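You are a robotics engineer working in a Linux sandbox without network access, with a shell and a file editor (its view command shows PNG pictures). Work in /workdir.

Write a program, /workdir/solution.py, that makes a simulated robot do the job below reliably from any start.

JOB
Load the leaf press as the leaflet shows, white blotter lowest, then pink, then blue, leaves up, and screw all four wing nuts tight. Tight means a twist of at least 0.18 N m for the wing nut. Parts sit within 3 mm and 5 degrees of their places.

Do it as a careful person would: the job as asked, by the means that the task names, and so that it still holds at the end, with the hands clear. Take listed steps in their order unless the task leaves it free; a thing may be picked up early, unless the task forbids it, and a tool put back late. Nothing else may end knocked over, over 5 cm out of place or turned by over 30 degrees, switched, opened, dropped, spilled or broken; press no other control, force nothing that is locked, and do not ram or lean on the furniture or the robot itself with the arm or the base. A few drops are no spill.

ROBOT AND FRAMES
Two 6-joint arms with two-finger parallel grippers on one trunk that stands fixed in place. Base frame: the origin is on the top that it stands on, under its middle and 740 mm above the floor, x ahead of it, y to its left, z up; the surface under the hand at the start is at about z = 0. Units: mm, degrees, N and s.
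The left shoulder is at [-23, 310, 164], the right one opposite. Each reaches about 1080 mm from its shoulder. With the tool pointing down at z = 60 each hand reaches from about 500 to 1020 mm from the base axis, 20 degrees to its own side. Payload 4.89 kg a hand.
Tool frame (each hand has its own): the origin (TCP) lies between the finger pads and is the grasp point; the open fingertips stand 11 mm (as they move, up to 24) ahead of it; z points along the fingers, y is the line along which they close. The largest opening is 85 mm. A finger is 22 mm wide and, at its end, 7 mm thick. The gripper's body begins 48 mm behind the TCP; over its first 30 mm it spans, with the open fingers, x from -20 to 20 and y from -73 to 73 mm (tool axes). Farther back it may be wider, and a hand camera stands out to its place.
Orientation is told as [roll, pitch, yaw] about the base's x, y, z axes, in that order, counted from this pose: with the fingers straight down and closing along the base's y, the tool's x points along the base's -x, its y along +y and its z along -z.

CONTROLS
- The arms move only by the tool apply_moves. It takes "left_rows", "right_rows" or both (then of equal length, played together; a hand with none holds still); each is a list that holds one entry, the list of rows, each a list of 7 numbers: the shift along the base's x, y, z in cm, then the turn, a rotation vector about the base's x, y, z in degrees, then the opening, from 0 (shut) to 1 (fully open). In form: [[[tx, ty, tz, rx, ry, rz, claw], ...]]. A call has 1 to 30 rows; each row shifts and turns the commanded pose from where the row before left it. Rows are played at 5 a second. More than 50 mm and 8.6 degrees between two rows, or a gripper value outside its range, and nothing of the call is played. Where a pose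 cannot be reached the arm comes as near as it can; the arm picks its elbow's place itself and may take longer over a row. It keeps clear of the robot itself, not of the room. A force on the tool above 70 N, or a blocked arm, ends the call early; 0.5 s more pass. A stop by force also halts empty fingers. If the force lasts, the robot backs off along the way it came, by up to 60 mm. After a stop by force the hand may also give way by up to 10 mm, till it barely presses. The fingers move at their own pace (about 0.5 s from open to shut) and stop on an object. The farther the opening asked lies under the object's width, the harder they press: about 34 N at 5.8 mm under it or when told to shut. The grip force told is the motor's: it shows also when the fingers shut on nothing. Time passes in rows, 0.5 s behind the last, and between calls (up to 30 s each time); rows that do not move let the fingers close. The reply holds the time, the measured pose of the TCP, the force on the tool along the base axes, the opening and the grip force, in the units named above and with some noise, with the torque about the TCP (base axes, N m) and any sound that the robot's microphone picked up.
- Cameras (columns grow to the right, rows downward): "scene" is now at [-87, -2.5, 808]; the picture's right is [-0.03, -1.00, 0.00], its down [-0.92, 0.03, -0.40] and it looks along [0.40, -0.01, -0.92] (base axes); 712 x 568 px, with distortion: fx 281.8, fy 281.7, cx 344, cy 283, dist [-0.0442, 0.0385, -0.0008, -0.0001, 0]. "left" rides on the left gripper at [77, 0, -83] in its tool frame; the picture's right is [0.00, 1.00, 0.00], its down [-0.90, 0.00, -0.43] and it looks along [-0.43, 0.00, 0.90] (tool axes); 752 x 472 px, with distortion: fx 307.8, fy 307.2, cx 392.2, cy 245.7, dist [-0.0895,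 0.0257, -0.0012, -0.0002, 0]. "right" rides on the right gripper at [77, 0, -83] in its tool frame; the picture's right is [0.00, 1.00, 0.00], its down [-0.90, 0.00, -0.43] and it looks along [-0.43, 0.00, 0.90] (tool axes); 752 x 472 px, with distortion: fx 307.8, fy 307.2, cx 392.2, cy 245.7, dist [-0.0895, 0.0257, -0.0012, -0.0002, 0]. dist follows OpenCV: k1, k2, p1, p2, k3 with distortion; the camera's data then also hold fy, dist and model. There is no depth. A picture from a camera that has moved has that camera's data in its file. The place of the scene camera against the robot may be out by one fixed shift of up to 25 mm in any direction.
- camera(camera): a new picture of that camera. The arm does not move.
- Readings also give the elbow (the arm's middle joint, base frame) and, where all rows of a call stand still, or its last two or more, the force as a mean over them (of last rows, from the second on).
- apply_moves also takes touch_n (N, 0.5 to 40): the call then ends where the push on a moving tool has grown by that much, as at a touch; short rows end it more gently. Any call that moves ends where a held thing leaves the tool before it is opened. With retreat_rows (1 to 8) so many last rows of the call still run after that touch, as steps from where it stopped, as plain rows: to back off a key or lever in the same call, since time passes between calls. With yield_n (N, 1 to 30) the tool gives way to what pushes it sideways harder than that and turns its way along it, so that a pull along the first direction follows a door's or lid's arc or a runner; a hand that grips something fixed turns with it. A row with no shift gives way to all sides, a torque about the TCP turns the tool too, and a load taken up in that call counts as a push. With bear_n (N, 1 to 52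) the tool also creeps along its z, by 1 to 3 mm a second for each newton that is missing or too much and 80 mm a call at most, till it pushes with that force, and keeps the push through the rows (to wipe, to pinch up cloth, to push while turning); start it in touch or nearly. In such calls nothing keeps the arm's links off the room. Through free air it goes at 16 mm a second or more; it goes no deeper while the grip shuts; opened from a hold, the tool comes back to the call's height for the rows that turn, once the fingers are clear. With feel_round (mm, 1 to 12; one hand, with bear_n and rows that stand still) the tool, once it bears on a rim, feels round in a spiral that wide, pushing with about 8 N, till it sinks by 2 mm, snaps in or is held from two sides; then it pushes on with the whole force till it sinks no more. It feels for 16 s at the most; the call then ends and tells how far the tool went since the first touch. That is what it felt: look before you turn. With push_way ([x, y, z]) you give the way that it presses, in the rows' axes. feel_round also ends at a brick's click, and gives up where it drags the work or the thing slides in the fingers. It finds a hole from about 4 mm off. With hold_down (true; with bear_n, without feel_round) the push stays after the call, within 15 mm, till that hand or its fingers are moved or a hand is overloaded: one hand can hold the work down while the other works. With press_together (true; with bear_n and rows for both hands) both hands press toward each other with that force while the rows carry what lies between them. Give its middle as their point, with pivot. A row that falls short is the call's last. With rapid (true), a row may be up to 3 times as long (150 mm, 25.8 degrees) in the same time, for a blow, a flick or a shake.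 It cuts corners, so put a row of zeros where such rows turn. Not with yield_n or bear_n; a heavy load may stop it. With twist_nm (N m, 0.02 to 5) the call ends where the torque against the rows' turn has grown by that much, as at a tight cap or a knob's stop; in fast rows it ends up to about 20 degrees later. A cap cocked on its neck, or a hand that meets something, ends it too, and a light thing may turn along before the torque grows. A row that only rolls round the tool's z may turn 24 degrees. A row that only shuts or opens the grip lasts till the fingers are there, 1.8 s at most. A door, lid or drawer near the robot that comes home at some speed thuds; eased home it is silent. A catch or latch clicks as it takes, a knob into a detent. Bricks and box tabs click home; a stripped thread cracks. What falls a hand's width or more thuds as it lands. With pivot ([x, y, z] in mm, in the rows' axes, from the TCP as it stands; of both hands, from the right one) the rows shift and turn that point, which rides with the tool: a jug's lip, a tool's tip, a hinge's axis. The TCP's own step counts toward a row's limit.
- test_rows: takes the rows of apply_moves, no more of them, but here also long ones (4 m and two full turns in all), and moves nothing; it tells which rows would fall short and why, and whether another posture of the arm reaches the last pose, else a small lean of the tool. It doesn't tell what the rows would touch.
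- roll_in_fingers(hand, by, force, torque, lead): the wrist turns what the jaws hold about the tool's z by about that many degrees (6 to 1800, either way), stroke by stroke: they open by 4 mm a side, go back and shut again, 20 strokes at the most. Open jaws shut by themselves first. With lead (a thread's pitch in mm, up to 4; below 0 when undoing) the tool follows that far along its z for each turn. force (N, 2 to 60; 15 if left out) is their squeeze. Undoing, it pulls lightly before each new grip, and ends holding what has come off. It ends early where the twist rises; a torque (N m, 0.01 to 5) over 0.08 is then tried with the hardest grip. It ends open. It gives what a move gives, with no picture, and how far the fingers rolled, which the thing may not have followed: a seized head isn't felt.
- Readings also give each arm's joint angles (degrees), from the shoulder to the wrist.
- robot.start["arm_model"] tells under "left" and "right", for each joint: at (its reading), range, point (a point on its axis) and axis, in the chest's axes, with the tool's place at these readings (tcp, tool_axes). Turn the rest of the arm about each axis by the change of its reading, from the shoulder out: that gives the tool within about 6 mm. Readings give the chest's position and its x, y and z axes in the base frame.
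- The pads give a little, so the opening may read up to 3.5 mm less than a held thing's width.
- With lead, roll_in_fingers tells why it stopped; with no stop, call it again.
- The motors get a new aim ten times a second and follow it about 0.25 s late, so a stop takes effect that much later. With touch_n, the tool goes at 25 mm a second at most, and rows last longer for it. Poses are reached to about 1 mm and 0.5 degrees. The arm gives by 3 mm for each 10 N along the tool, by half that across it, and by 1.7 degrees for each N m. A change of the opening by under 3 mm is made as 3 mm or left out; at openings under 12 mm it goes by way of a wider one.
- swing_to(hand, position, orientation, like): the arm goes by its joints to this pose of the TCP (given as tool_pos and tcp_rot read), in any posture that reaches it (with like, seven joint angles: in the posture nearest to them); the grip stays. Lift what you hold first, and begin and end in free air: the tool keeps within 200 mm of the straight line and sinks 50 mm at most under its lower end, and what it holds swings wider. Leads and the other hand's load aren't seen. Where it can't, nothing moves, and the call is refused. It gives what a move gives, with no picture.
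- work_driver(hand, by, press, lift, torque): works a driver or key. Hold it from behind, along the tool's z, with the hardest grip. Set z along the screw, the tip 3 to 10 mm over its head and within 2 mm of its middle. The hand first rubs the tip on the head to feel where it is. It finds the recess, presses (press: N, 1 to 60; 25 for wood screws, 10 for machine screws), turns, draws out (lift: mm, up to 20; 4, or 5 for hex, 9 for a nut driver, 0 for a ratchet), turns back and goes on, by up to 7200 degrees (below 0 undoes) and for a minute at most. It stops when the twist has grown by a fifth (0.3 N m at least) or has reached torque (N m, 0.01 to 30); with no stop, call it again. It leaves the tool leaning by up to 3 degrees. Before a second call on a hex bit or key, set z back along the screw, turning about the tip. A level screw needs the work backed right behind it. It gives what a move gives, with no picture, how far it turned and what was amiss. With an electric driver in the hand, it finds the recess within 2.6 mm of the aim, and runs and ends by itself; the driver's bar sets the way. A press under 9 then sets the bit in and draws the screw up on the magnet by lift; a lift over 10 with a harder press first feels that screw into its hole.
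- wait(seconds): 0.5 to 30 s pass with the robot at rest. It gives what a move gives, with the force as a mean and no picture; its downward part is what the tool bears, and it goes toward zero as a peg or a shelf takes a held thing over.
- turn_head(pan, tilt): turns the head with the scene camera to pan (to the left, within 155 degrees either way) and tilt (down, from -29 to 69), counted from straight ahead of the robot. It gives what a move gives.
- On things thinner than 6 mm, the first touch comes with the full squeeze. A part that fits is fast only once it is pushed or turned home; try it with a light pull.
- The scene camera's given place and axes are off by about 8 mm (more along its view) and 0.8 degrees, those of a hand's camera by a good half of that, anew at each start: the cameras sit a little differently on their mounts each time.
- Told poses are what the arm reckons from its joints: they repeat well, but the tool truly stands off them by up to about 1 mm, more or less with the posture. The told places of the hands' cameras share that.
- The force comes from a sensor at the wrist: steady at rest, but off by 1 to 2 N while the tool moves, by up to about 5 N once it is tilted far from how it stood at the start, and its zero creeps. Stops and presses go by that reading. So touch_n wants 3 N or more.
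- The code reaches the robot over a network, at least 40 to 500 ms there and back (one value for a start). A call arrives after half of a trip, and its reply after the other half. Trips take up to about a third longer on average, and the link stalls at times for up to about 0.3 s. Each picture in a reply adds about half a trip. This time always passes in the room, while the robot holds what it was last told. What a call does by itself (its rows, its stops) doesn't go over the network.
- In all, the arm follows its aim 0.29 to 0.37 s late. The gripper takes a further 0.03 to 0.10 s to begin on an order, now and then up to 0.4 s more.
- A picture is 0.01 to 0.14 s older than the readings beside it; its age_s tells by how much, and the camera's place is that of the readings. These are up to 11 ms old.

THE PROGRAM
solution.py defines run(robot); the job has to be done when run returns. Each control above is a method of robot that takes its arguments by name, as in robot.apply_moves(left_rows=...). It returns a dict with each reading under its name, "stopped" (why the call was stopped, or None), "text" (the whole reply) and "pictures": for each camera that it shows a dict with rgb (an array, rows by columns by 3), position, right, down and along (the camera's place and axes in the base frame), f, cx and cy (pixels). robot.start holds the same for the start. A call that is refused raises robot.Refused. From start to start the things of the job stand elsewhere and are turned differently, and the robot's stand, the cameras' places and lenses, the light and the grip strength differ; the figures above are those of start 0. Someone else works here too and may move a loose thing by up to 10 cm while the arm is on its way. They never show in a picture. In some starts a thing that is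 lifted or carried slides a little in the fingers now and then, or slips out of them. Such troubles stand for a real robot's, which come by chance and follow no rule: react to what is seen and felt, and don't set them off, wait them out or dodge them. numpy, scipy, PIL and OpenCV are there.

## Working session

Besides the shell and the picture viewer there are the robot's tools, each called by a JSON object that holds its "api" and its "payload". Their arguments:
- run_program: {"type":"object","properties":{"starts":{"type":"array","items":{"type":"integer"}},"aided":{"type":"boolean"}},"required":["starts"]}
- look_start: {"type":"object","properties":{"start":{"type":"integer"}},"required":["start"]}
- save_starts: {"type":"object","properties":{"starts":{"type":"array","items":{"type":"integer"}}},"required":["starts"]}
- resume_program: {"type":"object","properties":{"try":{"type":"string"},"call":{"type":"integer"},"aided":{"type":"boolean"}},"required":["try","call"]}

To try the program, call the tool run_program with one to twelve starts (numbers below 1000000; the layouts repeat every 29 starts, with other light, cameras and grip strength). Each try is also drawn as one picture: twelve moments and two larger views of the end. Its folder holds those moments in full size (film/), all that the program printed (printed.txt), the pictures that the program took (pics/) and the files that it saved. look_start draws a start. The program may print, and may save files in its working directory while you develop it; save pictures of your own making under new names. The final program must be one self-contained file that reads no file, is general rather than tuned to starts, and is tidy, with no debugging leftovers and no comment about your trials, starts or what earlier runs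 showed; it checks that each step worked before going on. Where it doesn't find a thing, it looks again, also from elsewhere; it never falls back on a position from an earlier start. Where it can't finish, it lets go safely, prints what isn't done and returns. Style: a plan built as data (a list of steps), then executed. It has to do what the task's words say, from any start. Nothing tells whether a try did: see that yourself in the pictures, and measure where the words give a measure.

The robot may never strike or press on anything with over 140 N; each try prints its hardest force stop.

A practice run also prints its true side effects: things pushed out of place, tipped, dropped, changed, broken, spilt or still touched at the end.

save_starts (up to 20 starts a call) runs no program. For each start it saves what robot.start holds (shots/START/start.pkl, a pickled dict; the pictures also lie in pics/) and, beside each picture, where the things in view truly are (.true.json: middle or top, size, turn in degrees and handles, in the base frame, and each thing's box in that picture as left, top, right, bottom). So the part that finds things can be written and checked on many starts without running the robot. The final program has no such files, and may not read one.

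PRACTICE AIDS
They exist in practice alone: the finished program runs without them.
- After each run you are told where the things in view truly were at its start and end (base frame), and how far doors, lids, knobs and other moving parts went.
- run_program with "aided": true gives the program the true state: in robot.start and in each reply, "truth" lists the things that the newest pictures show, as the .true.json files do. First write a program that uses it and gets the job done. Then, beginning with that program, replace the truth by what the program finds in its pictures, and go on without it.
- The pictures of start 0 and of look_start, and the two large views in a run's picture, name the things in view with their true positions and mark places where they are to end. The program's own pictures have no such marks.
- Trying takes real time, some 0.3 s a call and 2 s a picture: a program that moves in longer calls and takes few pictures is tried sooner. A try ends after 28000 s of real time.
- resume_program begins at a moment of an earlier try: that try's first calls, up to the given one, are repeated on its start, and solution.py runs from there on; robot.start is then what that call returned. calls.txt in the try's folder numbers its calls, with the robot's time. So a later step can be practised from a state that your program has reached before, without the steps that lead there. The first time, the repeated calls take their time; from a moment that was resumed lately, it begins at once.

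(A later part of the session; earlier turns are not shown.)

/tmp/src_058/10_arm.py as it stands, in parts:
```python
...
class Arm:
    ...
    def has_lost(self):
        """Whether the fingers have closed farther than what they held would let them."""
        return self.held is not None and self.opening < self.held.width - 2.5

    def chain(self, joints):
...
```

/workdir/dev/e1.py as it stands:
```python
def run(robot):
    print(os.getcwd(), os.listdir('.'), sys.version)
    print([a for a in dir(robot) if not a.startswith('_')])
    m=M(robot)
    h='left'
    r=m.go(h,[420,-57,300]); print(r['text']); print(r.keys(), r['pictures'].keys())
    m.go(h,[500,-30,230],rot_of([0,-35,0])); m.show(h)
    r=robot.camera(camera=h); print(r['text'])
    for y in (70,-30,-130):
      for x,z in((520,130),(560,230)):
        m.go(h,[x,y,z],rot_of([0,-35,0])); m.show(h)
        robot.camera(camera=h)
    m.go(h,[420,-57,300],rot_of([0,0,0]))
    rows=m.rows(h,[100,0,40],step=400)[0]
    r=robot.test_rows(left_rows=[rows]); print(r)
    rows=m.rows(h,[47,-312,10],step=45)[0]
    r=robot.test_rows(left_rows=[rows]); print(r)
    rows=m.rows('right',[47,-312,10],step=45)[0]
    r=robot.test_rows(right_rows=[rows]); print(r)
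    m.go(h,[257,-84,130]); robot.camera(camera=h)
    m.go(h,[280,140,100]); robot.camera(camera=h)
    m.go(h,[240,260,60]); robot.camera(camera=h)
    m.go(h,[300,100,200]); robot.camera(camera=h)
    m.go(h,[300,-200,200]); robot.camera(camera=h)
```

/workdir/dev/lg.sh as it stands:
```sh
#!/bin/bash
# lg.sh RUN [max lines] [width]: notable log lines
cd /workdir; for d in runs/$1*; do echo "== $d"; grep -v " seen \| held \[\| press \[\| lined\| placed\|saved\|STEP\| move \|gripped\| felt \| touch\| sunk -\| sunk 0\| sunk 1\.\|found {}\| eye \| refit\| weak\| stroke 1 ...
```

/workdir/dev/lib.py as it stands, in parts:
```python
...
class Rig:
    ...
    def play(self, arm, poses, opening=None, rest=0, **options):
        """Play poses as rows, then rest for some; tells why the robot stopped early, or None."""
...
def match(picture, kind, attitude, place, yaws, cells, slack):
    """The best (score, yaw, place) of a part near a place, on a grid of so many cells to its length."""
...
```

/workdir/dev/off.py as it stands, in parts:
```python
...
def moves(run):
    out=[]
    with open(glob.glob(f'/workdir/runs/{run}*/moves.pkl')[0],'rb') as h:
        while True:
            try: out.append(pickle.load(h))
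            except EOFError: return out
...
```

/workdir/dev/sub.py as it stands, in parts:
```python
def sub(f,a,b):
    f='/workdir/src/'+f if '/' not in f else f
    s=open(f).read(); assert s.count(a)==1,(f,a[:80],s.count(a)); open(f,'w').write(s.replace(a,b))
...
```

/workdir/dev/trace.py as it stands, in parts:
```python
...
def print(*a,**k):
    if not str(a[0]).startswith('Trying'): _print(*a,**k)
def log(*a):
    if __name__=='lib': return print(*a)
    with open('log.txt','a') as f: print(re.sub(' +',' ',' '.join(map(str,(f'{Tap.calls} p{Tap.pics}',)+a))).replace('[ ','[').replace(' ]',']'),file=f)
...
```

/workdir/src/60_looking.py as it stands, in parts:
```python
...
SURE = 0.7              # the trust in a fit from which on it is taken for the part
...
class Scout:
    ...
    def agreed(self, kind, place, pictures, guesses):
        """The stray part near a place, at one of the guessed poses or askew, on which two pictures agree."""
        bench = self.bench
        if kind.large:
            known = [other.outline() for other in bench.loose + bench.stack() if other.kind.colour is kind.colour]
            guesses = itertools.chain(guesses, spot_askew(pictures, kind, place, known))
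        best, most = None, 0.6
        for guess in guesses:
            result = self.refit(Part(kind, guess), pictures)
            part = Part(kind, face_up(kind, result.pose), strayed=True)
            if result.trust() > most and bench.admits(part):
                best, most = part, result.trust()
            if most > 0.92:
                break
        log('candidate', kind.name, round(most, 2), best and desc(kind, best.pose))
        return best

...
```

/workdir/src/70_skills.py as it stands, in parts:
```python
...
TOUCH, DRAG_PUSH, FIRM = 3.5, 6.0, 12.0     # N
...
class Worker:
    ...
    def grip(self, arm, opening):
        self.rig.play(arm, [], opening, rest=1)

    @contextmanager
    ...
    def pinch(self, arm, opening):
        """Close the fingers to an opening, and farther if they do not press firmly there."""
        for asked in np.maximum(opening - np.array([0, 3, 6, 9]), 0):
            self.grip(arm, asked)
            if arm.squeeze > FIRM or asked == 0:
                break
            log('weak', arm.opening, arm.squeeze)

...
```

```bash
cd /workdir; dev/lg.sh 062 90 150
```

```text
== runs/062_start49
163 p35 held MOVED [0.5 1.6 0.4 0.1 -0.9 0.1] 0.70 [-0.6 1.8 -1.1 -0.1 -0.1 0.2] 0.86
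474 p107 stopped: stopped in row 9 (left hand): the held thing left the tool; the commanded pose is now the measured one 13.3 0.2
474 p107 TROUBLE the washer slipped out of the left hand
480 p109 candidate washer 1.0 [315.7 609.2 7.] yaw -0.0 tilt 0.8
497 p112 TROUBLE the fingers did not close on the washer
504 p114 candidate washer 1.0 [315.7 609.8 6.7] yaw -0.0 tilt 0.5
522 p117 TROUBLE the fingers did not close on the washer
529 p119 candidate washer 1.0 [314.2 609.3 7.1] yaw -0.0 tilt 0.0
762 p148 stroke 45/180 tip 70.5 3.1 [-0.8 -0.4 -0.4] -0.14 True 
917 p161 stroke 35/180 tip 69.9 3.1 [-1.4 -1.4 0.6] -0.13 True 
931 p163 stopped: stopped in row 2 (left hand): the held thing left the tool; the commanded pose is now the measured one 9.4 25.5
943 p165 TROUBLE the wing nut is not where it was
961 p170 DRAG [360. 183.4 32.] yaw -178.5 tilt 118.2 right [49.5 -49.5 0.] 8.537736562175269e-07
982 p174 TROUBLE the wing nut is not where it was
1252 p218 stroke 54/180 tip 69.9 3.1 [-1.3 0.7 0.2] -0.15 True 
1403 p231 stroke 30/180 tip 70.2 3.1 [-0.6 1.1 0.1] -0.11 True 
1414 p232 stroke 45/84 tip 66.7 3.9 [0.8 2.3 0.7] 0.27 True 
1422 p233 stroke 4/84 tip 67.3 3.1 [-0.5 1.6 0.6] -0.2 True 
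1435 p234 stroke 54/84 tip 66.6 3.9 [-0.1 0.5 0.6] 0.26 True 
1443 p235 stroke 5/84 tip 66.6 3.9 [-0.6 -0.1 1.4] 0.28 True 
1455 p236 stroke 65/84 tip 67.4 3.1 [-1.5 1.5 1.7] 0.25 True 
1464 p237 stroke 3/84 tip 67.2 3.1 [-0.4 1.4 0.5] -0.19 True 
1477 p238 stroke 76/84 tip 66.8 4.3 [-0.3 0.2 0.7] 0.27 True 
1487 p239 stroke 3/84 tip 67.5 3.1 [0.2 1.3 0.2] -0.23 True 
1498 p240 stroke 28/84 tip 66.4 3.9 [-0.1 0.8 0.5] 0.28 True 
1510 p241 stroke 34/84 tip 66.6 4.3 [0. 1.1 0.8] 0.28 True 
1519 p242 stroke 8/84 tip 66.6 4.3 [-0.5 1. 1.2] 0.27 True 
1531 p243 stroke 3/84 tip 67.3 3.1 [-1. 0.2 0.6] -0.2 True 
1542 p244 stroke 20/84 tip 66.7 3.1 [-0.1 0.5 1.8] 0.26 True 
1548 p244 real {'test_rows': 152, 'apply_moves': 1389, 'camera': 188} 2417
1544 p244 2921s saved s30
== runs/062_start54
138 p31 held MOVED [-0. -0.4 0. 0. 0.3 0.] 0.63 [0.2 -0. 9.1 0.1 -0.2 0.] 0.83
536 p119 stopped: stopped in row 3 (left hand): the held thing left the tool; the commanded pose is now the measured one 12.8 0.0
536 p119 TROUBLE the wing nut slipped out of the left hand
691 p135 stroke 31/180 tip 69.8 3.2 [0.4 0.4 1.3] -0.11 True 
701 p137 TROUBLE the wing nut is not where it was
720 p142 TROUBLE the wing nut is not where it was
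908 p161 stroke 39/180 tip 70.2 3.2 [-0.2 -0.6 0.5] -0.16 True 
917 p163 reconsider
945 p168 reconsider
1103 p181 stroke 44/180 tip 70.2 3.2 [0.2 -0.2 0.4] -0.1 True 
1116 p183 TROUBLE the wing nut is not where it was
1282 p199 stroke 18/180 tip 69.6 3.2 [-0.1 -0.5 0.1] -0.03 True 
1293 p200 stroke 52/84 tip 66.6 3.2 [1.5 0.2 1.8] 0.04 True 
1302 p201 stroke 14/84 tip 66.6 3.2 [1.3 0.2 1.6] 0.06 True 
1314 p202 stroke 36/84 tip 66.8 3.2 [0.2 -1.5 1.2] 0.17 True 
1322 p203 stroke 8/84 tip 66.9 2.9 [0.4 -1.2 0.8] -0.04 True 
1333 p204 stroke 70/84 tip 66.9 3.2 [1.1 -0.2 1.4] 0.18 True 
1342 p205 stroke 4/84 tip 66.9 3.2 [0.5 -0.4 1.2] -0.04 True 
1353 p206 stroke 76/84 tip 66.7 3.2 [0.8 -0.4 0.9] 0.2 True 
1363 p207 stroke 15/84 tip 66.7 3.6 [0.5 -1. 0.8] 0.27 True 
1375 p208 stroke 31/84 tip 66.7 3.2 [0.5 -1.2 1.3] -0.19 True 
1385 p209 stroke 2/84 tip 67.0 3.2 [0.3 -0.4 1.] -0.02 True 
1398 p210 stroke 30/84 tip 66.7 2.9 [0.3 -1.1 1.5] -0.06 True 
1409 p211 stroke 3/84 tip 67.2 2.9 [0.4 -1.3 0.3] -0.07 True 
1420 p212 stroke 9/84 tip 67.0 3.2 [0.3 -1.3 1.7] 0.06 True 
1433 p213 stroke 10/84 tip 67.1 3.2 [0.4 -1.4 0.7] 0.1 True 
1439 p213 real {'test_rows': 43, 'apply_moves': 1440, 'camera': 167} 1835
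1435 p213 2442s saved s30
```

View /workdir/runs/062_start49/film.png

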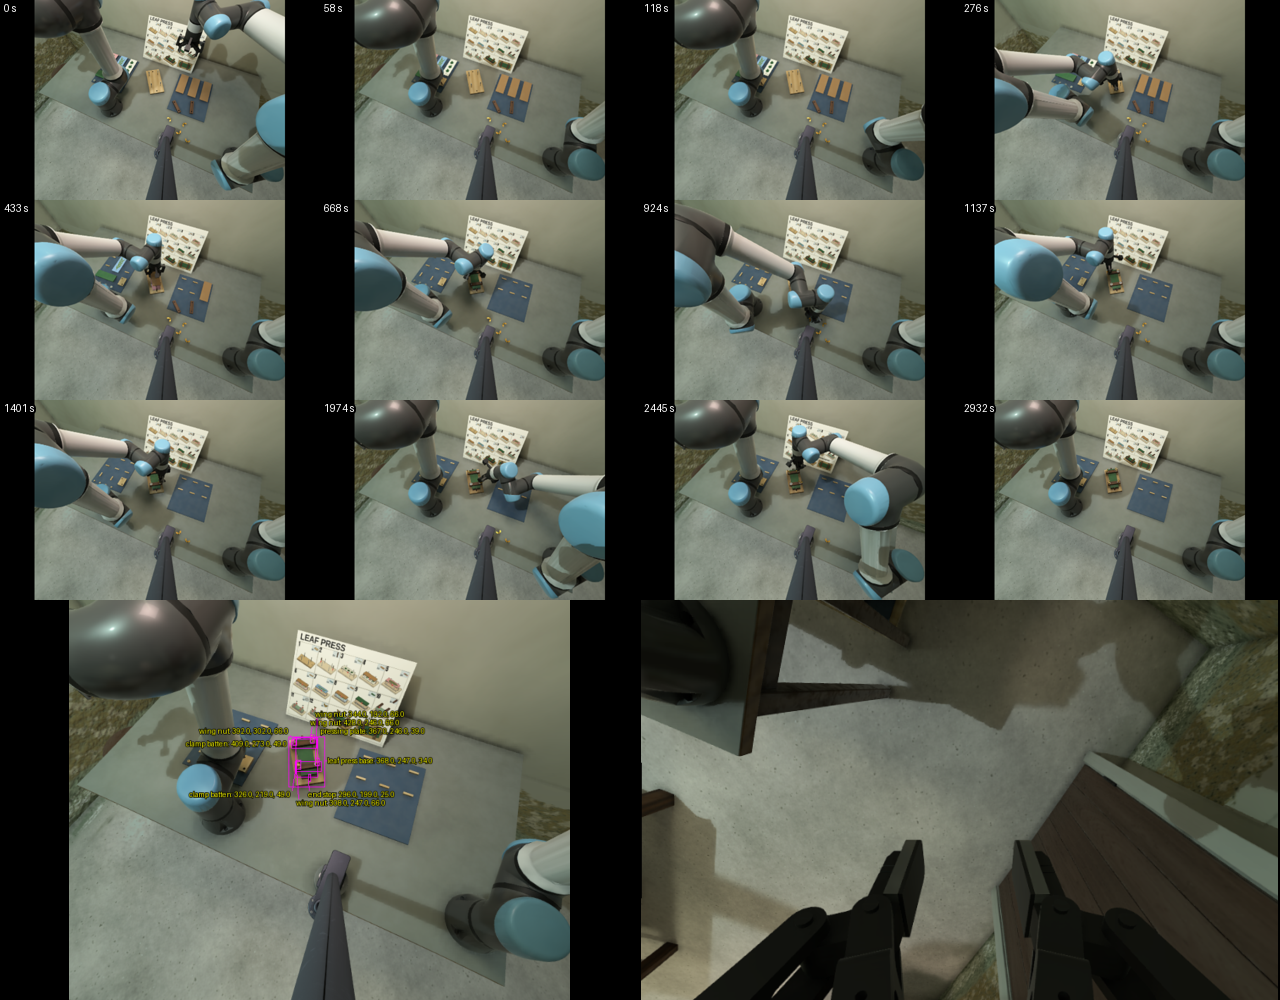

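```bash
cd /workdir && awk '$1>=917 && $1<=1075' runs/062_start49/log.txt | grep -v "press \[\|touch\|lined" | cut -c1-160 | head -90
```

```text
917 p161 stopped: stopped in row 4 (left hand): the torque grew by the amount asked; the commanded pose is now the measured one 3.1 22.4
917 p161 stroke 35/180 tip 69.9 3.1 [-1.4 -1.4 0.6] -0.13 True 
919 p161 1457s saved s20
919 p161 STEP 20 run down: wing nut at (50.0, -33.0), 63 mm up
919 p161 move [78.8 -61. 6.3] yaw 174.8 tilt 92.2 left 25 False 2 1
924 p162 refit free 0.89 hover -1.3 rest 0.84
924 p162 seen 1 [78. -60.8 5.8] yaw -110.9 tilt 95.9 q 0.84 s 1.00 c 1.00
927 p163 refit free 0.90 hover 0.7 rest 0.81
927 p163 seen 2 [78.7 -61.1 6.3] yaw -85.6 tilt 92.9 q 0.81 s 1.00 c 0.95
930 p163 weak 12.5 0.7
931 p163 stopped: stopped in row 2 (left hand): the held thing left the tool; the commanded pose is now the measured one 9.4 25.5
931 p163 gripped 9.4 25.5 [-3.2 -1.2 3.6] [-0.9 0.3 0.4] False
935 p164 held [-0.1 -0.2 -0. 0. 0.1 -0.1] 0.45 [-0.1 -0.9 -6.1 0. -0. -0.3] 0.51
938 p164 move [223. 129. 6.5] yaw 0.0 tilt 90.0 left 32 False 1 0
943 p165 refit free 0.01 hover 0.2 rest 0.01
943 p165 seen 1 [220.9 128.9 7.] yaw 77.9 tilt 86.2 q 0.12 s 1.00 c 0.04
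943 p165 TROUBLE the wing nut is not where it was
949 p167 refit free 0.52 hover 3.3 rest 0.51
949 p167 refit free 0.53 hover 4.3 rest 0.50
949 p167 refit free 0.49 hover -0.7 rest 0.50
949 p167 refit free 0.54 hover -28.8 rest 0.70
949 p167 refit free 0.50 hover -0.6 rest 0.51
949 p167 refit free 0.74 hover -20.7 rest 0.70
949 p167 refit free 0.48 hover -4.5 rest 0.45
949 p167 refit free 0.42 hover 4.6 rest 0.42
949 p167 refit free 0.56 hover 2.3 rest 0.53
949 p167 refit free 0.00 hover 5.5 rest 0.00
949 p167 refit free 0.72 hover -21.2 rest 0.70
949 p167 refit free 0.49 hover -2.1 rest 0.54
949 p167 refit free 0.50 hover -0.7 rest 0.51
949 p167 refit free 0.51 hover 3.1 rest 0.51
949 p167 refit free 0.48 hover -5.5 rest 0.41
949 p167 refit free 0.58 hover -24.5 rest 0.74
949 p167 refit free 0.40 hover -2.9 rest 0.44
949 p167 refit free 0.59 hover 2.8 rest 0.55
949 p167 refit free 0.28 hover -1.3 rest 0.30
949 p167 refit free 0.13 hover 5.5 rest 0.12
949 p167 refit free 0.37 hover 1.4 rest 0.33
949 p167 candidate wing nut 0.6 None
952 p168 refit free 0.42 hover 0.6 rest 0.36
952 p168 refit free 0.01 hover 9.3 rest 0.00
952 p168 refit free 0.16 hover 12.1 rest 0.01
952 p168 refit free 0.19 hover 11.8 rest 0.03
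952 p168 refit free 0.01 hover 8.5 rest 0.00
952 p168 refit free 0.00 hover 0.6 rest 0.00
952 p168 refit free 0.25 hover -16.3 rest 0.22
952 p168 refit free 0.35 hover -3.1 rest 0.37
952 p168 refit free 0.01 hover 4.9 rest 0.01
952 p168 refit free 0.54 hover 12.7 rest 0.26
952 p168 refit free 0.37 hover -2.9 rest 0.30
952 p168 refit free 0.30 hover 1.4 rest 0.26
952 p168 refit free 0.25 hover 2.5 rest 0.25
952 p168 refit free 0.41 hover 2.3 rest 0.37
952 p168 refit free 0.25 hover -2.2 rest 0.21
952 p168 refit free 0.41 hover 1.4 rest 0.37
952 p168 refit free 0.42 hover 4.7 rest 0.34
952 p168 refit free 0.34 hover -28.5 rest 0.16
952 p168 refit free 0.16 hover 1.7 rest 0.13
952 p168 refit free 0.09 hover -5.4 rest 0.06
952 p168 refit free 0.26 hover 5.8 rest 0.11
952 p168 candidate wing nut 0.6 None
952 p168 refit free 0.33 hover 4.9 rest 0.27
952 p168 refit free 0.01 hover 9.5 rest 0.01
952 p168 refit free 0.27 hover 14.6 rest 0.01
952 p168 refit free 0.12 hover 12.5 rest 0.02
952 p168 refit free 0.01 hover 8.2 rest 0.01
952 p168 refit free 0.49 hover -0.8 rest 0.00
952 p168 refit free 0.19 hover -1.1 rest 0.17
952 p168 refit free 0.33 hover -1.5 rest 0.31
952 p168 refit free 0.02 hover 5.8 rest 0.01
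952 p168 refit free 0.24 hover 10.2 rest 0.05
952 p168 refit free 0.40 hover 7.4 rest 0.30
952 p168 refit free 0.22 hover 0.9 rest 0.24
952 p168 refit free 0.00 hover 5.5 rest 0.00
952 p168 refit free 0.32 hover -29.0 rest 0.13
952 p168 refit free 0.18 hover -1.5 rest 0.12
952 p168 refit free 0.22 hover 0.2 rest 0.16
952 p168 refit free 0.28 hover 2.5 rest 0.26
952 p168 refit free 0.08 hover -6.1 rest 0.12
952 p168 refit free 0.30 hover -23.4 rest 0.19
952 p168 refit free 0.13 hover -3.8 rest 0.10
952 p168 refit free 0.09 hover 0.4 rest 0.10
952 p168 refit free 0.21 hover 9.1 rest 0.22
952 p168 refit free 0.11 hover 9.6 rest 0.12
952 p168 refit free 0.35 hover 2.5 rest 0.31
952 p168 candidate wing nut 0.6 None
958 p169 refit free 0.00 hover 5.1 rest 0.00
958 p169 refit free 0.29 hover -28.7 rest 0.23
958 p169 refit free 0.19 hover -1.3 rest 0.17
958 p169 refit free 0.29 hover 1.9 rest 0.19
```

```bash
cd /workdir && awk '($1>=691 && $1<=760) || ($1>=908 && $1<=960) || ($1>=1103 && $1<=1140)' runs/062_start54/log.txt | grep -v "press \[\|touch\|lined" | cut -c1-160 | head -90
```

```text
691 p135 stopped: stopped in row 3 (left hand): the torque grew by the amount asked; the commanded pose is now the measured one 3.2 24.3
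691 p135 stroke 31/180 tip 69.8 3.2 [0.4 0.4 1.3] -0.11 True 
693 p135 1143s saved s19
693 p135 STEP 19 run down: wing nut at (-50.0, -33.0), 63 mm up
693 p135 move [88.5 -30.5 6.5] yaw 23.3 tilt 91.2 left 10 False 2 1
698 p136 refit free 0.86 hover -0.6 rest 0.81
698 p136 seen 1 [88. -30.7 6.9] yaw -137.6 tilt 88.2 q 0.81 s 1.00 c 1.00
701 p137 refit free 0.27 hover 0.8 rest 0.24
701 p137 seen 2 [88. -30.8 6.8] yaw -158.5 tilt 89.2 q 0.59 s 1.00 c 0.22
701 p137 TROUBLE the wing nut is not where it was
708 p139 refit free 0.98 hover 1.6 rest 0.94
708 p139 candidate wing nut 0.94 [87.9 -30.7 6.5] yaw 111.3 tilt 90.9
711 p140 move [87.9 -30.7 6.5] yaw 111.3 tilt 90.9 right 10 False 2 1
717 p141 refit free 0.86 hover -1.7 rest 0.80
717 p141 seen 1 [88.7 -30.7 7.] yaw -169.7 tilt 87.5 q 0.80 s 1.00 c 0.99
720 p142 refit free 0.01 hover -7.3 rest 0.01
720 p142 seen 2 [90.9 -29.9 15.8] yaw -79.3 tilt 82.0 q 0.37 s 1.00 c 0.01
720 p142 TROUBLE the wing nut is not where it was
727 p144 refit free 0.85 hover 1.1 rest 0.83
727 p144 refit free 0.83 hover 0.9 rest 0.81
727 p144 refit free 0.50 hover -2.3 rest 0.31
727 p144 refit free 0.87 hover 1.2 rest 0.80
727 p144 refit free 0.89 hover 1.3 rest 0.83
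727 p144 candidate wing nut 0.83 [88.8 -30.8 6.9] yaw -67.1 tilt 89.5
730 p145 move [88.8 -30.8 6.9] yaw -67.1 tilt 89.5 right -18 False 2 1
734 p146 refit free 0.85 hover -1.7 rest 0.87
734 p146 seen 1 [88.3 -30.9 6.9] yaw -76.3 tilt 88.2 q 0.87 s 1.00 c 0.94
737 p147 refit free 0.79 hover -0.5 rest 0.76
737 p147 seen 2 [88.5 -31. 6.3] yaw 73.1 tilt 90.9 q 0.76 s 1.00 c 0.94
742 p147 weak 12.4 9.9
743 p147 gripped 12.4 17.2 [0.6 -0.9 2.2] [-0.6 -0.2 0.5] False
748 p148 held [-0.7 0.8 -0. 0. 0.4 5.1] 0.65 [-0.4 0.2 2.2 -0. 1.3 -1.2] 0.67
753 p148 move [196. 117. 6.5] yaw 30.0 tilt 90.0 right 32 False 1 0
758 p149 refit free 0.97 hover -1.9 rest 0.97
758 p149 seen 1 [195.2 118.7 6.5] yaw 130.9 tilt 91.9 q 0.97 s 1.00 c 0.97
908 p161 stopped: stopped in row 4 (right hand): the torque grew by the amount asked; the commanded pose is now the measured one 3.2 23.8
908 p161 stroke 39/180 tip 70.2 3.2 [-0.2 -0.6 0.5] -0.16 True 
910 p161 1520s saved s20
910 p161 STEP 20 run down: wing nut at (50.0, -33.0), 63 mm up
910 p161 move [188.9 -93.3 11.4] yaw 6.6 tilt 90.1 right 32 False 1 0
914 p162 refit free 0.83 hover -4.5 rest 0.79
914 p162 seen 1 [191.1 -91.6 11.5] yaw 3.7 tilt 92.5 q 0.79 s 1.00 c 0.95
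917 p163 refit free 0.82 hover -4.4 rest 0.21
917 p163 seen 2 [189.7 -93. 7.] yaw 8.9 tilt 89.3 q 0.82 s 1.00 c 0.99
917 p163 reconsider
917 p163 move [189.7 -93. 7.] yaw 8.9 tilt 89.3 right -18 False 2 1
922 p164 refit free 0.82 hover -2.5 rest 0.71
922 p164 seen 1 [188.8 -91.3 10.8] yaw -83.7 tilt 130.0 q 0.71 s 1.00 c 0.98
925 p165 refit free 0.77 hover -3.7 rest 0.33
925 p165 seen 2 [189.8 -93. 6.3] yaw -0.8 tilt 92.1 q 0.77 s 1.00 c 0.92
928 p165 gripped 16.7 17.7 [-0.2 0.1 -0.4] [0.2 0.5 -0.3] False
932 p166 held [0.5 0.4 -0.2 0.1 1.8 -9.1] 0.88 [-0.6 0.4 0.3 -0.1 1.7 9.2] 0.86
937 p166 move [247. 99. 6.5] yaw 0.0 tilt 90.0 right 32 False 1 0
942 p167 refit free 0.93 hover -3.5 rest 0.86
942 p167 seen 1 [246.6 97.7 6.8] yaw 91.7 tilt 90.3 q 0.86 s 1.00 c 0.93
945 p168 refit free 0.90 hover -0.3 rest 0.88
945 p168 seen 2 [246.7 98. 6.8] yaw 90.0 tilt 89.7 q 0.88 s 1.00 c 0.94
945 p168 reconsider
945 p168 move [246.7 98. 6.8] yaw 90.0 tilt 89.7 right -40 True 1 0
950 p169 refit free 0.88 hover -0.7 rest 0.86
950 p169 seen 1 [247.2 97.6 6.5] yaw 89.5 tilt 89.3 q 0.86 s 1.00 c 1.00
953 p170 refit free 0.87 hover -0.6 rest 0.85
953 p170 seen 2 [246.8 97.8 6.1] yaw 92.0 tilt 90.1 q 0.85 s 1.00 c 0.97
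957 p170 gripped 31.7 19.3 [1.3 -1.2 2.8] [0.5 -0.4 -0.6] True
1103 p181 stopped: stopped in row 5 (right hand): the torque grew by the amount asked; the commanded pose is now the measured one 3.2 24.8
1103 p181 stroke 44/180 tip 70.2 3.2 [0.2 -0.2 0.4] -0.1 True 
1105 p181 1860s saved s21
1105 p181 STEP 21 run down: wing nut at (-50.0, 33.0), 63 mm up
1105 p181 move [122.5 -160. 6.5] yaw 46.6 tilt 91.2 left 32 False 1 0
1113 p182 refit free 0.87 hover -3.0 rest 0.73
1113 p182 seen 1 [124.4 -160. 3.3] yaw -33.7 tilt 92.2 q 0.87 s 1.00 c 0.95
1116 p183 refit free 0.01 hover -8.6 rest 0.00
1116 p183 seen 2 [126. -160.2 -1.6] yaw -94.7 tilt 88.0 q 0.16 s 1.00 c 0.02
1116 p183 TROUBLE the wing nut is not where it was
1123 p185 refit free 0.98 hover -0.3 rest 0.98
1123 p185 candidate wing nut 0.98 [89.4 -82.8 6.3] yaw 113.1 tilt 91.4
1126 p186 move [89.4 -82.8 6.3] yaw 113.1 tilt 91.4 right 40 True 1 0
1133 p187 refit free 0.85 hover -0.4 rest 0.85
1133 p187 seen 1 [89.8 -82.9 6.6] yaw 115.9 tilt 90.5 q 0.85 s 1.00 c 0.98
1136 p188 refit free 0.85 hover -0.4 rest 0.86
1136 p188 seen 2 [89.8 -83.1 6.4] yaw 112.0 tilt 91.7 q 0.86 s 1.00 c 0.96
1140 p188 gripped 30.8 19.2 [-1.7 -0.6 2.9] [0.3 0.4 -0.5] True
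```

```bash
cd /workdir && awk '$1>=958 && $1<=1100' runs/062_start49/log.txt | grep -v "press \[\|touch\|lined\|refit" | cut -c1-160 | head -40; cd runs/062_start49; python3 - <<'EOF'
import cv2,glob,numpy as np
fs=sorted((x for x in glob.glob('pics/*.png') if not x.split('/')[-1].startswith('000')),key=lambda x:int(x.split('/')[-1].split('_')[0]))
ims=[cv2.imread(fs[n-1]) for n in (164,165,166,167,170,174)]
cv2.imwrite('/tmp/m.png',np.vstack([np.hstack(ims[i:i+2]) for i in (0,2,4)]))
EOF
```

```text
958 p169 candidate wing nut 0.6 None
958 p169 candidate wing nut 0.62 [360. 183.4 32.] yaw -178.5 tilt 118.2
961 p170 DRAG [360. 183.4 32.] yaw -178.5 tilt 118.2 right [49.5 -49.5 0.] 8.537736562175269e-07
975 p172 candidate wing nut 0.62 [413.9 224.4 56.8] yaw 32.8 tilt 15.5
978 p173 move [413.9 224.4 56.8] yaw 32.8 tilt 15.5 right -10 False 0 0
982 p174 seen 1 [414.9 225.9 53.] yaw 33.3 tilt 14.7 q 0.40 s 1.00 c 0.38
982 p174 TROUBLE the wing nut is not where it was
988 p176 candidate wing nut 0.6 None
992 p177 candidate wing nut 0.6 None
992 p177 candidate wing nut 0.6 None
998 p178 candidate wing nut 0.6 None
998 p178 candidate wing nut 0.6 None
1001 p179 candidate wing nut 0.6 None
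1001 p179 candidate wing nut 0.6 None
1004 p180 candidate wing nut 0.6 None
1004 p180 candidate wing nut 0.6 None
1010 p181 candidate wing nut 0.6 None
1010 p181 candidate wing nut 0.6 None
1013 p182 candidate wing nut 0.6 None
1013 p182 candidate wing nut 0.6 None
1017 p183 candidate wing nut 0.6 None
1017 p183 candidate wing nut 0.6 None
1023 p184 candidate wing nut 0.6 None
1023 p184 candidate wing nut 0.6 None
1026 p185 candidate wing nut 0.6 None
1026 p185 candidate wing nut 0.6 None
1030 p186 candidate wing nut 0.6 None
1030 p186 candidate wing nut 0.6 None
1086 p204 candidate wing nut 0.92 [82. -59.7 6.1] yaw -58.6 tilt 93.0
1089 p205 move [82. -59.7 6.1] yaw -58.6 tilt 93.0 right 58 True 1 0
1093 p206 seen 1 [82.5 -58.7 6.8] yaw -44.7 tilt 89.1 q 0.88 s 1.00 c 0.97
1096 p207 seen 2 [82.1 -59.4 6.5] yaw -42.3 tilt 88.3 q 0.79 s 1.00 c 0.99
```

View /tmp/m.png

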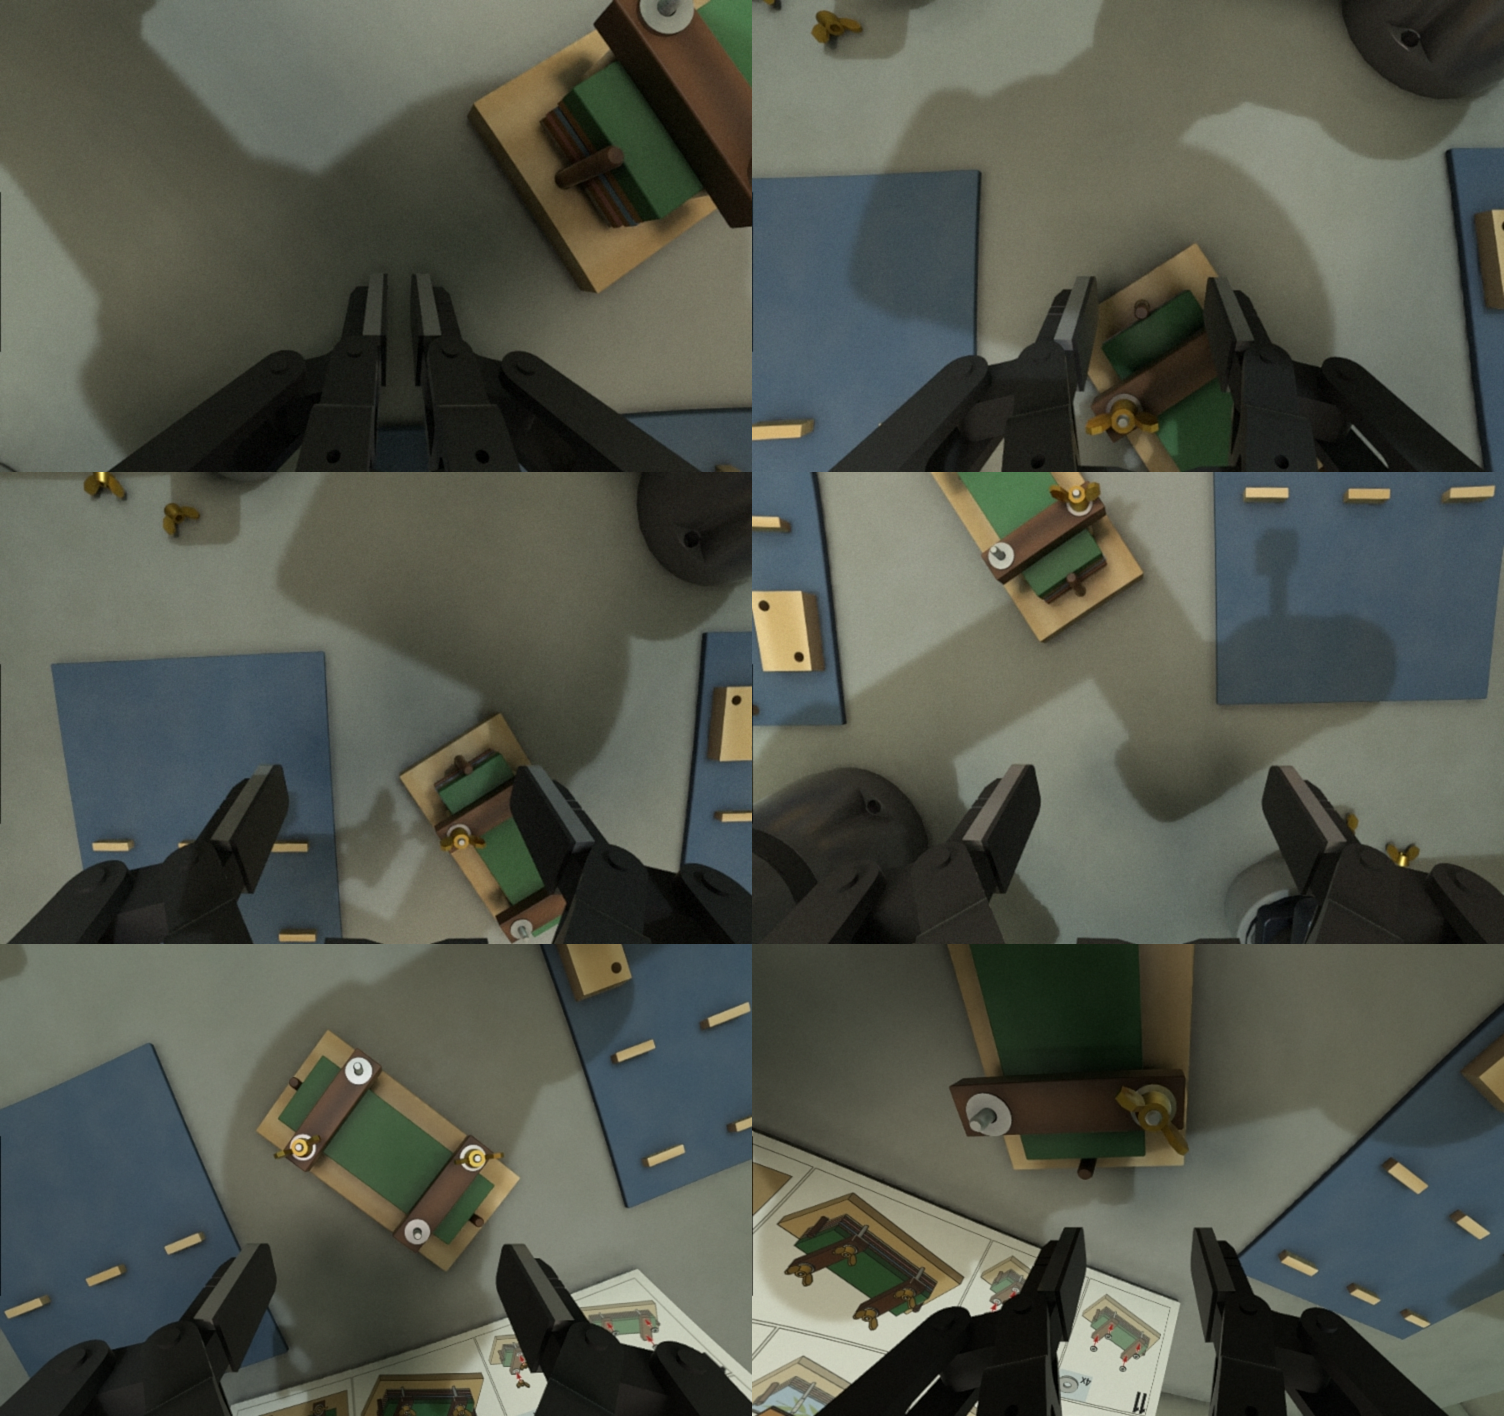

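```bash
cd /workdir && cat > /tmp/b3.py <<'EOF'
from off import *
for m in moves('062_start49'):
    if 929<=m[0]<=938: o=m[3]; print(m[0],o['left_grip_width'],o['left_grip_force'],round(m[1]['left_rows'][0][-1][-1]*85,1),o['stopped'] and o['stopped'][:50])
import re
for f in sorted(glob.glob('/workdir/runs/0[4-6]*/log.txt')):
    if int(f.split('/')[-2][:3])<50: continue
    L=[l for l in open(f) if 'refit' not in l]
    out=[]
    for i,l in enumerate(L):
        g=re.match(r'\d+ p\d+ candidate ([a-z ]+) ([\d.]+) \[(.*?)\]',l)
        if g and float(g[2])<0.86 and 'STEP 2 ' not in L[i-1]:
            res='?'
            for k in L[i+1:i+8]:
                if 'not where' in k: res='NO'; break
                if 'gripped' in k or 'seen 2' in k and 'not where' not in L[L.index(k)+1]: res='ok'; break
                if 'DRAG' in k or 'SHOVE' in k: res='drag'; break
                if 'adopted' in k: res='adopt'; break
            out.append(f'{g[1].split()[-1]} {g[2]} z{g[3].split()[-1]} {res}')
    if out: print(f.split('/')[-2],'; '.join(out))
EOF
dev/py /tmp/b3.py
```

```text
929 28.9 0.1 28.4 None
930 12.5 0.7 12.4 None
931 9.4 25.5 9.4 stopped in row 2 (left hand): the held thing left 
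932 9.4 0.1 9.4 None
934 9.4 0.1 9.4 None
936 9.4 0.1 9.4 stopped in row 15 (left hand): the force on the to
937 17.2 0.1 17.4 None
938 17.2 0.1 17.4 None
055_start8 stop 0.84 z4.1 ok; batten 0.61 z33.1 drag; batten 0.83 z17.8 drag; batten 0.82 z10. drag; batten 0.84 z26. drag; batten 0.69 z29.2 drag; batten 0.82 z28.6 drag; batten 0.79 z54.3 ok
055_start9 blotter 0.62 z19.5 ok; washer 0.83 z29.8 ok; washer 0.69 z18.3 drag; washer 0.6 z-3. ?; washer 0.62 z6.4 ?; washer 0.6 z9.2 ?; washer 0.62 z6.8 drag; washer 0.83 z15.1 drag
056_start10 stop 0.8 z22. adopt; stop 0.85 z33.9 ok; blotter 0.81 z16.3 ok; blotter 0.84 z16.4 ok
056_start11 stop 0.82 z29. ok; batten 0.85 z9.2 ok; washer 0.66 z52.4 ok; washer 0.64 z-1.5 ?; washer 0.64 z1.1 NO; washer 0.64 z19.8 NO; washer 0.64 z4.9 NO; washer 0.64 z11.1 NO; washer 0.71 z22.5 ?; washer 0.62 z15. ?; washer 0.66 z8.1 NO; washer 0.76 z1.1 NO; washer 0.69 z12.7 NO
059_start30 nut 0.81 z7. ok; nut 0.8 z6.8 ok; nut 0.79 z6.6 ok; nut 0.76 z6.7 ok
059_start41 washer 0.67 z1.3 ok; washer 0.74 z1.1 ok; washer 0.66 z8.5 NO; washer 0.62 z7.6 NO; washer 0.64 z15. NO; washer 0.61 z12.8 NO; washer 0.62 z0.8 NO; washer 0.6 z18.6 NO
061_start17 nut 0.79 z6.7 ok
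062_start49 nut 0.62 z32. drag; nut 0.62 z56.8 NO
062_start54 nut 0.8 z10.8 ok; nut 0.83 z6.9 ok
```

```bash
cd /workdir && cat > /tmp/e2.py <<'EOF'
from sub import *
sub('src/10_arm.py','''        """Whether the fingers have closed farther than what they held would let them."""
        return self.held is not None and self.opening < self.held.width - 2.5
''','''        """Whether the fingers no longer press, or have closed farther than what they held would let them."""
        return self.held is not None and (self.squeeze < 1.5 or self.opening < self.held.width - 2.5)
''')
sub('src/70_skills.py','''            self.grip(arm, asked)
            if arm.squeeze > FIRM or asked == 0:
''','''            slipped = self.grip(arm, asked)
            if arm.squeeze > FIRM and not slipped or asked == 0:
''')
sub('src/70_skills.py','''        self.rig.play(arm, [], opening, rest=1)
''','''        return self.rig.play(arm, [], opening, rest=1)
''')
sub('src/60_looking.py','best, most = None, 0.6\n','best, most = None, 0.6 if kind.large else SURE\n')
EOF
dev/py /tmp/e2.py; dev/build.sh dev/trace.py dev/r1.py; cat > /tmp/b4.py <<'EOF'
from off import *
# lowest squeeze while something is between the fingers (opening well over asked)
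for run in ('062_start49','062_start54','058_start39','058_start13','059_start41'):
    lo=[]
    for m in moves(run):
        for h in ('left','right'):
            if h+'_rows' in m[1]:
                rows=m[1][h+'_rows'][0]; asked=rows[-1][-1]*85; o=m[3]
                moved=np.abs(np.array(rows)[:,:3]).sum()>1
                if moved and o[h+'_grip_width']>asked+1.3: lo.append((o[h+'_grip_force'],m[0],o[h+'_grip_width'],round(asked,1)))
    print(run,sorted(lo)[:5])
EOF
dev/py /tmp/b4.py
```

```text
062_start49 [(14.2, 116, 8.2, 3.0), (14.8, 1268, 32.0, 27.0), (15.1, 106, 8.2, 3.0), (15.2, 110, 8.2, 3.0), (15.2, 1271, 32.0, 27.0)]
062_start54 [(15.1, 279, 58.0, 55.0), (15.5, 287, 58.0, 55.0), (15.8, 282, 58.0, 55.0), (15.8, 505, 16.7, 13.0), (16.1, 503, 16.7, 13.0)]
058_start39 [(9.2, 103, 7.9, 0.0), (9.5, 101, 7.9, 0.0), (9.5, 110, 7.9, 0.0), (9.6, 128, 7.9, 0.0), (9.7, 130, 7.9, 0.0)]
058_start13 [(15.8, 397, 58.0, 55.0), (15.9, 381, 58.0, 55.0), (16.0, 369, 58.0, 55.0), (16.2, 402, 58.0, 55.0), (16.2, 410, 58.0, 55.0)]
059_start41 [(0.0, 524, 30.4, 29.0), (0.1, 521, 30.4, 29.0), (0.1, 527, 30.4, 29.0), (14.9, 619, 16.8, 13.0), (15.0, 478, 22.1, 17.0)]
```

{"api": "run_program", "payload": {"starts": [51,38]}}

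```text
start 51: the program ran to its end; ended at 3832 s after 2231 calls; force stops 0; side effects: none; picture: runs/063_start51/film.png
truly, at the start (base frame, mm): leaf press base middle [244.0, 232.0, 34.0], turned -83.0 degrees; end stop middle [291.0, 484.0, 29.0], turned -87.0 degrees; end stop middle [248.0, 458.0, 29.0], turned -87.0 degrees; ivy blotter middle [409.0, 488.0, 16.0], turned 3.0 degrees; drying card middle [427.0, -163.0, 16.0], turned -2.0 degrees; fern blotter middle [400.0, 663.0, 16.0], turned 3.0 degrees; drying card middle [432.0, 13.0, 16.0], turned -2.0 degrees; willow blotter middle [405.0, 576.0, 16.0], turned 3.0 degrees; drying card middle [429.0, -75.0, 16.0], turned -2.0 degrees; pressing plate middle [261.0, 611.0, 19.0], turned -87.0 degrees; clamp batten middle [106.0, 25.0, 6.0], turned -92.0 degrees; clamp batten middle [314.0, -199.0, 12.0], turned 87.0 degrees; wide washer middle [190.0, 670.0, 15.0], turned -87.0 degrees; wide washer middle [192.0, 620.0, 15.0], turned -87.0 degrees; wide washer middle [195.0, 570.0, 15.0], turned -87.0 degrees; wide washer middle [197.0, 521.0, 15.0], turned -87.0 degrees
truly, at the end (base frame, mm): 
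ALL DONE

start 38: the program ran to its end; ended at 2636 s after 1531 calls; force stops 0; side effects: none; picture: runs/063_start38/film.png
truly, at the start (base frame, mm): leaf press base middle [232.0, -36.0, 34.0], turned -172.0 degrees; end stop middle [307.0, 173.0, 29.0], turned -83.0 degrees; end stop middle [266.0, 144.0, 29.0], turned -83.0 degrees; ivy blotter middle [424.0, 184.0, 16.0], turned 7.0 degrees; drying card middle [425.0, -458.0, 16.0], turned 0.0 degrees; fern blotter middle [403.0, 359.0, 16.0], turned 7.0 degrees; drying card middle [425.0, -282.0, 16.0], turned 0.0 degrees; willow blotter middle [414.0, 272.0, 16.0], turned 7.0 degrees; drying card middle [425.0, -370.0, 16.0], turned 0.0 degrees; pressing plate middle [268.0, 297.0, 19.0], turned -83.0 degrees; clamp batten middle [169.0, -356.0, 10.0], turned -173.0 degrees; clamp batten middle [123.0, -245.0, 6.0], turned 86.0 degrees; wide washer middle [193.0, 351.0, 15.0], turned -83.0 degrees; wide washer middle [199.0, 302.0, 15.0], turned -83.0 degrees; wide washer middle [205.0, 252.0, 15.0], turned -83.0 degrees; wide washer middle [210.0, 202.0, 15.0], turned -83.0 degrees
truly, at the end (base frame, mm): leaf press base middle [212.0, -40.0, 34.0], turned -177.0 degrees; end stop middle [126.0, -43.0, 25.0], turned 37.0 degrees; end stop middle [297.0, -36.0, 25.0], turned -82.0 degrees; ivy blotter middle [212.0, -41.0, 15.0], turned 2.0 degrees; drying card middle [212.0, -39.0, 33.0], turned 3.0 degrees; fern blotter middle [212.0, -41.0, 22.0], turned 3.0 degrees; drying card middle [212.0, -40.0, 19.0], turned 3.0 degrees; willow blotter middle [212.0, -39.0, 29.0], turned 3.0 degrees; drying card middle [212.0, -40.0, 26.0], turned 3.0 degrees; pressing plate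 middle [212.0, -39.0, 39.0], turned -177.0 degrees; clamp batten middle [162.0, -41.0, 49.0], turned -88.0 degrees; clamp batten middle [262.0, -37.0, 49.0], turned 93.0 degrees; wide washer middle [161.0, -9.0, 56.0], turned 102.0 degrees; wide washer middle [262.0, -71.0, 56.0], turned 130.0 degrees; wing nut middle [163.0, -75.0, 66.0], turned -16.0 degrees; wing nut middle [260.0, -5.0, 66.0], turned 136.0 degrees
ALL DONE
```

```bash
cd /workdir; dev/lg.sh 063 110 150 | grep -v "0.7 None\|/84 "
```

```text
== runs/063_start38
420 p91 sunk 23.3 drop 0.3
443 p95 sunk 21.9 drop 0.3
467 p100 sunk 13.9 drop 0.3
483 p103 held MOVED [0.2 1.3 0.1 -0. -0.6 0.6] 0.20 [0. 1.1 8.7 -0.1 1.3 0.2] 0.20 [-0.2 -0.5 -2.2 0. 23.8 0.2] 0.7847954335559414
489 p104 sunk 21.8 drop 1.8
498 p106 sunk 21.9 drop 1.8
649 p136 stopped: stopped in row 4 (left hand): the held thing left the tool; the commanded pose is now the measured one 9.3 0.1
649 p136 TROUBLE the wing nut slipped out of the left hand
692 p144 stopped: stopped in row 3 (left hand): the held thing left the tool; the commanded pose is now the measured one 27.6 0.0
692 p144 TROUBLE the wing nut slipped out of the left hand
854 p160 stroke 36/180 tip 69.5 3.1 [0.2 0. 0.9] -0.1 True 
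863 p162 reconsider
1007 p175 stroke 28/180 tip 69.2 3.1 [-0.6 1.1 0.5] -0.12 True 
1016 p175 vetoed
1035 p178 held MOVED [3. -0. -0.1 -0. -0.1 0.7] 0.84 [-0.1 -0.1 -4.7 0. -0.2 -0.5] 0.75
1188 p191 stroke 49/180 tip 69.9 3.1 [-0.5 0.7 0.3] -0.15 True 
1202 p193 stopped: stopped in row 2 (right hand): the held thing left the tool; the commanded pose is now the measured one 12.7 0.0
1202 p193 TROUBLE the wing nut slipped out of the right hand
1213 p196 SHOVE [262.3 -513. 0.] yaw 76.1 tilt 89.2 right [16.8 -40.6 0.] 17.99999999999997
1381 p212 stroke 32/180 tip 69.2 3.1 [-0.8 0.4 0.2] -0.13 True 
1531 p226 real {'test_rows': 56, 'apply_moves': 1603, 'camera': 179} 2056
1527 p226 2627s saved s30
== runs/063_start51
149 p31 sunk 9.9 drop 0.0
153 p32 held MOVED [0.3 0.5 0.1 0.2 1.4 -0.] 0.49 [-0.1 1.1 2.8 -0. -0.9 -0.] 0.72
156 p33 held MOVED [-0.2 0.1 -0. 0. 0.2 0.] 0.55 [-0. -0.5 -3.1 -0.3 0.4 -0.1] 0.69
163 p33 sunk 10.6 drop 0.0
167 p34 held MOVED [0. -0.1 0. 0. 1.1 0.] 0.63 [0. -0.3 -4. 0. 0.4 0.] 0.75
170 p35 held MOVED [-0.3 -0.7 -0. -0. -0.1 -0.] 0.56 [0. -0.5 3.3 0.3 0.9 0.1] 0.91
175 p35 sunk 11.3 drop 0.0
188 p37 sunk 10.9 drop 0.0
201 p39 sunk 10.9 drop 0.0
213 p41 sunk 10.5 drop 0.0
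224 p43 sunk 10.8 drop 0.0
236 p45 sunk 10.7 drop 0.0
249 p47 sunk 10.8 drop 0.0
262 p49 sunk 10.3 drop 0.0
274 p51 sunk 10.8 drop 0.0
289 p53 sunk 10.1 drop 0.0
301 p55 sunk 10.3 drop 0.0
308 p57 held MOVED [-0.1 0.2 0. 0.1 0.5 0.] 0.59 [0.2 0.7 8.3 -0.1 0.2 -0.] 0.69 [0.8 0.1 1.2 0.1 -5.1 0.] 0.8601795804497138
315 p57 sunk 11.2 drop 0.0
316 p57 TROUBLE the end stop does not go in
335 p60 TROUBLE the end stop is not where it was
341 p62 candidate end stop 1.0 [328.5 376.1 4.] yaw 3.4 tilt 89.8
765 p155 stopped: stopped in row 3 (left hand): the held thing left the tool; the commanded pose is now the measured one 26.8 0.0
765 p155 TROUBLE the wing nut slipped out of the left hand
775 p158 SHOVE [218.1 39.7 5.1] yaw -70.8 tilt 94.2 left [-72.8 30.2 0.] 8.537736562175269e-07
820 p166 reconsider
848 p171 reconsider
922 p183 TROUBLE the wing nut does not stay in its seat
1033 p188 stroke 32/180 tip 69.7 3.2 [0. -0.4 0.9] -0.13 True 
1078 p195 sunk 5.1 drop 0.0
1089 p197 sunk 5.0 drop 0.0
1099 p199 sunk 6.8 drop 0.0
1109 p201 sunk 7.7 drop 0.0
1119 p203 sunk 7.6 drop 0.0
1130 p205 sunk 7.3 drop 0.0
1140 p207 sunk 8.1 drop 0.0
1150 p209 sunk 8.2 drop 0.0
1161 p211 sunk 8.0 drop 0.0
1171 p213 sunk 3.3 drop 0.0
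1184 p215 sunk 8.0 drop 0.0
1194 p217 sunk 8.1 drop 0.0
1206 p219 sunk 7.7 drop 0.0
1217 p221 sunk 8.2 drop 0.0
1218 p221 TROUBLE the wing nut does not go in
1252 p227 sunk 4.3 drop 0.0
1263 p229 sunk 6.1 drop 0.0
1273 p231 sunk 5.9 drop 0.0
1285 p233 sunk 7.0 drop 0.0
1295 p235 sunk 7.8 drop 0.0
1306 p237 sunk 6.1 drop 0.0
1316 p239 sunk 7.7 drop 0.0
1327 p241 sunk 7.5 drop 0.0
1339 p243 sunk 7.7 drop 0.0
1348 p245 sunk 3.3 drop 0.0
1359 p247 sunk 8.3 drop 0.0
1370 p249 sunk 7.9 drop 0.0
1380 p251 sunk 3.4 drop 0.0
1391 p253 sunk 7.8 drop 0.0
1392 p253 TROUBLE the wing nut does not go in
1546 p265 stroke 20/180 tip 69.8 3.2 [-1.2 0.3 1.7] -0.1 True 
1706 p278 stroke 30/180 tip 69.6 3.2 [0.6 -0.4 1.2] -0.15 True 
1733 p282 TROUBLE the wing nut is not where it was
1785 p292 sunk 5.0 drop 0.0
1795 p294 sunk 6.1 drop 0.0
1805 p296 sunk 6.9 drop 0.0
1816 p298 sunk 7.6 drop 0.0
1827 p300 sunk 7.8 drop 0.0
1837 p302 sunk 7.8 drop 0.0
1848 p304 sunk 7.8 drop 0.0
1859 p306 sunk 4.2 drop 0.0
1869 p308 sunk 7.6 drop 0.0
1881 p311 sunk 2.9 drop 0.0
1892 p313 sunk 7.7 drop 0.0
1902 p315 sunk 7.9 drop 0.0
1913 p317 sunk 7.9 drop 0.0
1923 p319 sunk 7.6 drop 0.0
1924 p319 TROUBLE the wing nut does not go in
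1940 p322 TROUBLE the wing nut is not where it was
2083 p336 stroke 36/180 tip 69.9 3.2 [0. -0.5 0.1] -0.17 True 
2231 p348 real {'test_rows': 120, 'apply_moves': 2025, 'camera': 292} 2816
2228 p348 3825s saved s30
```

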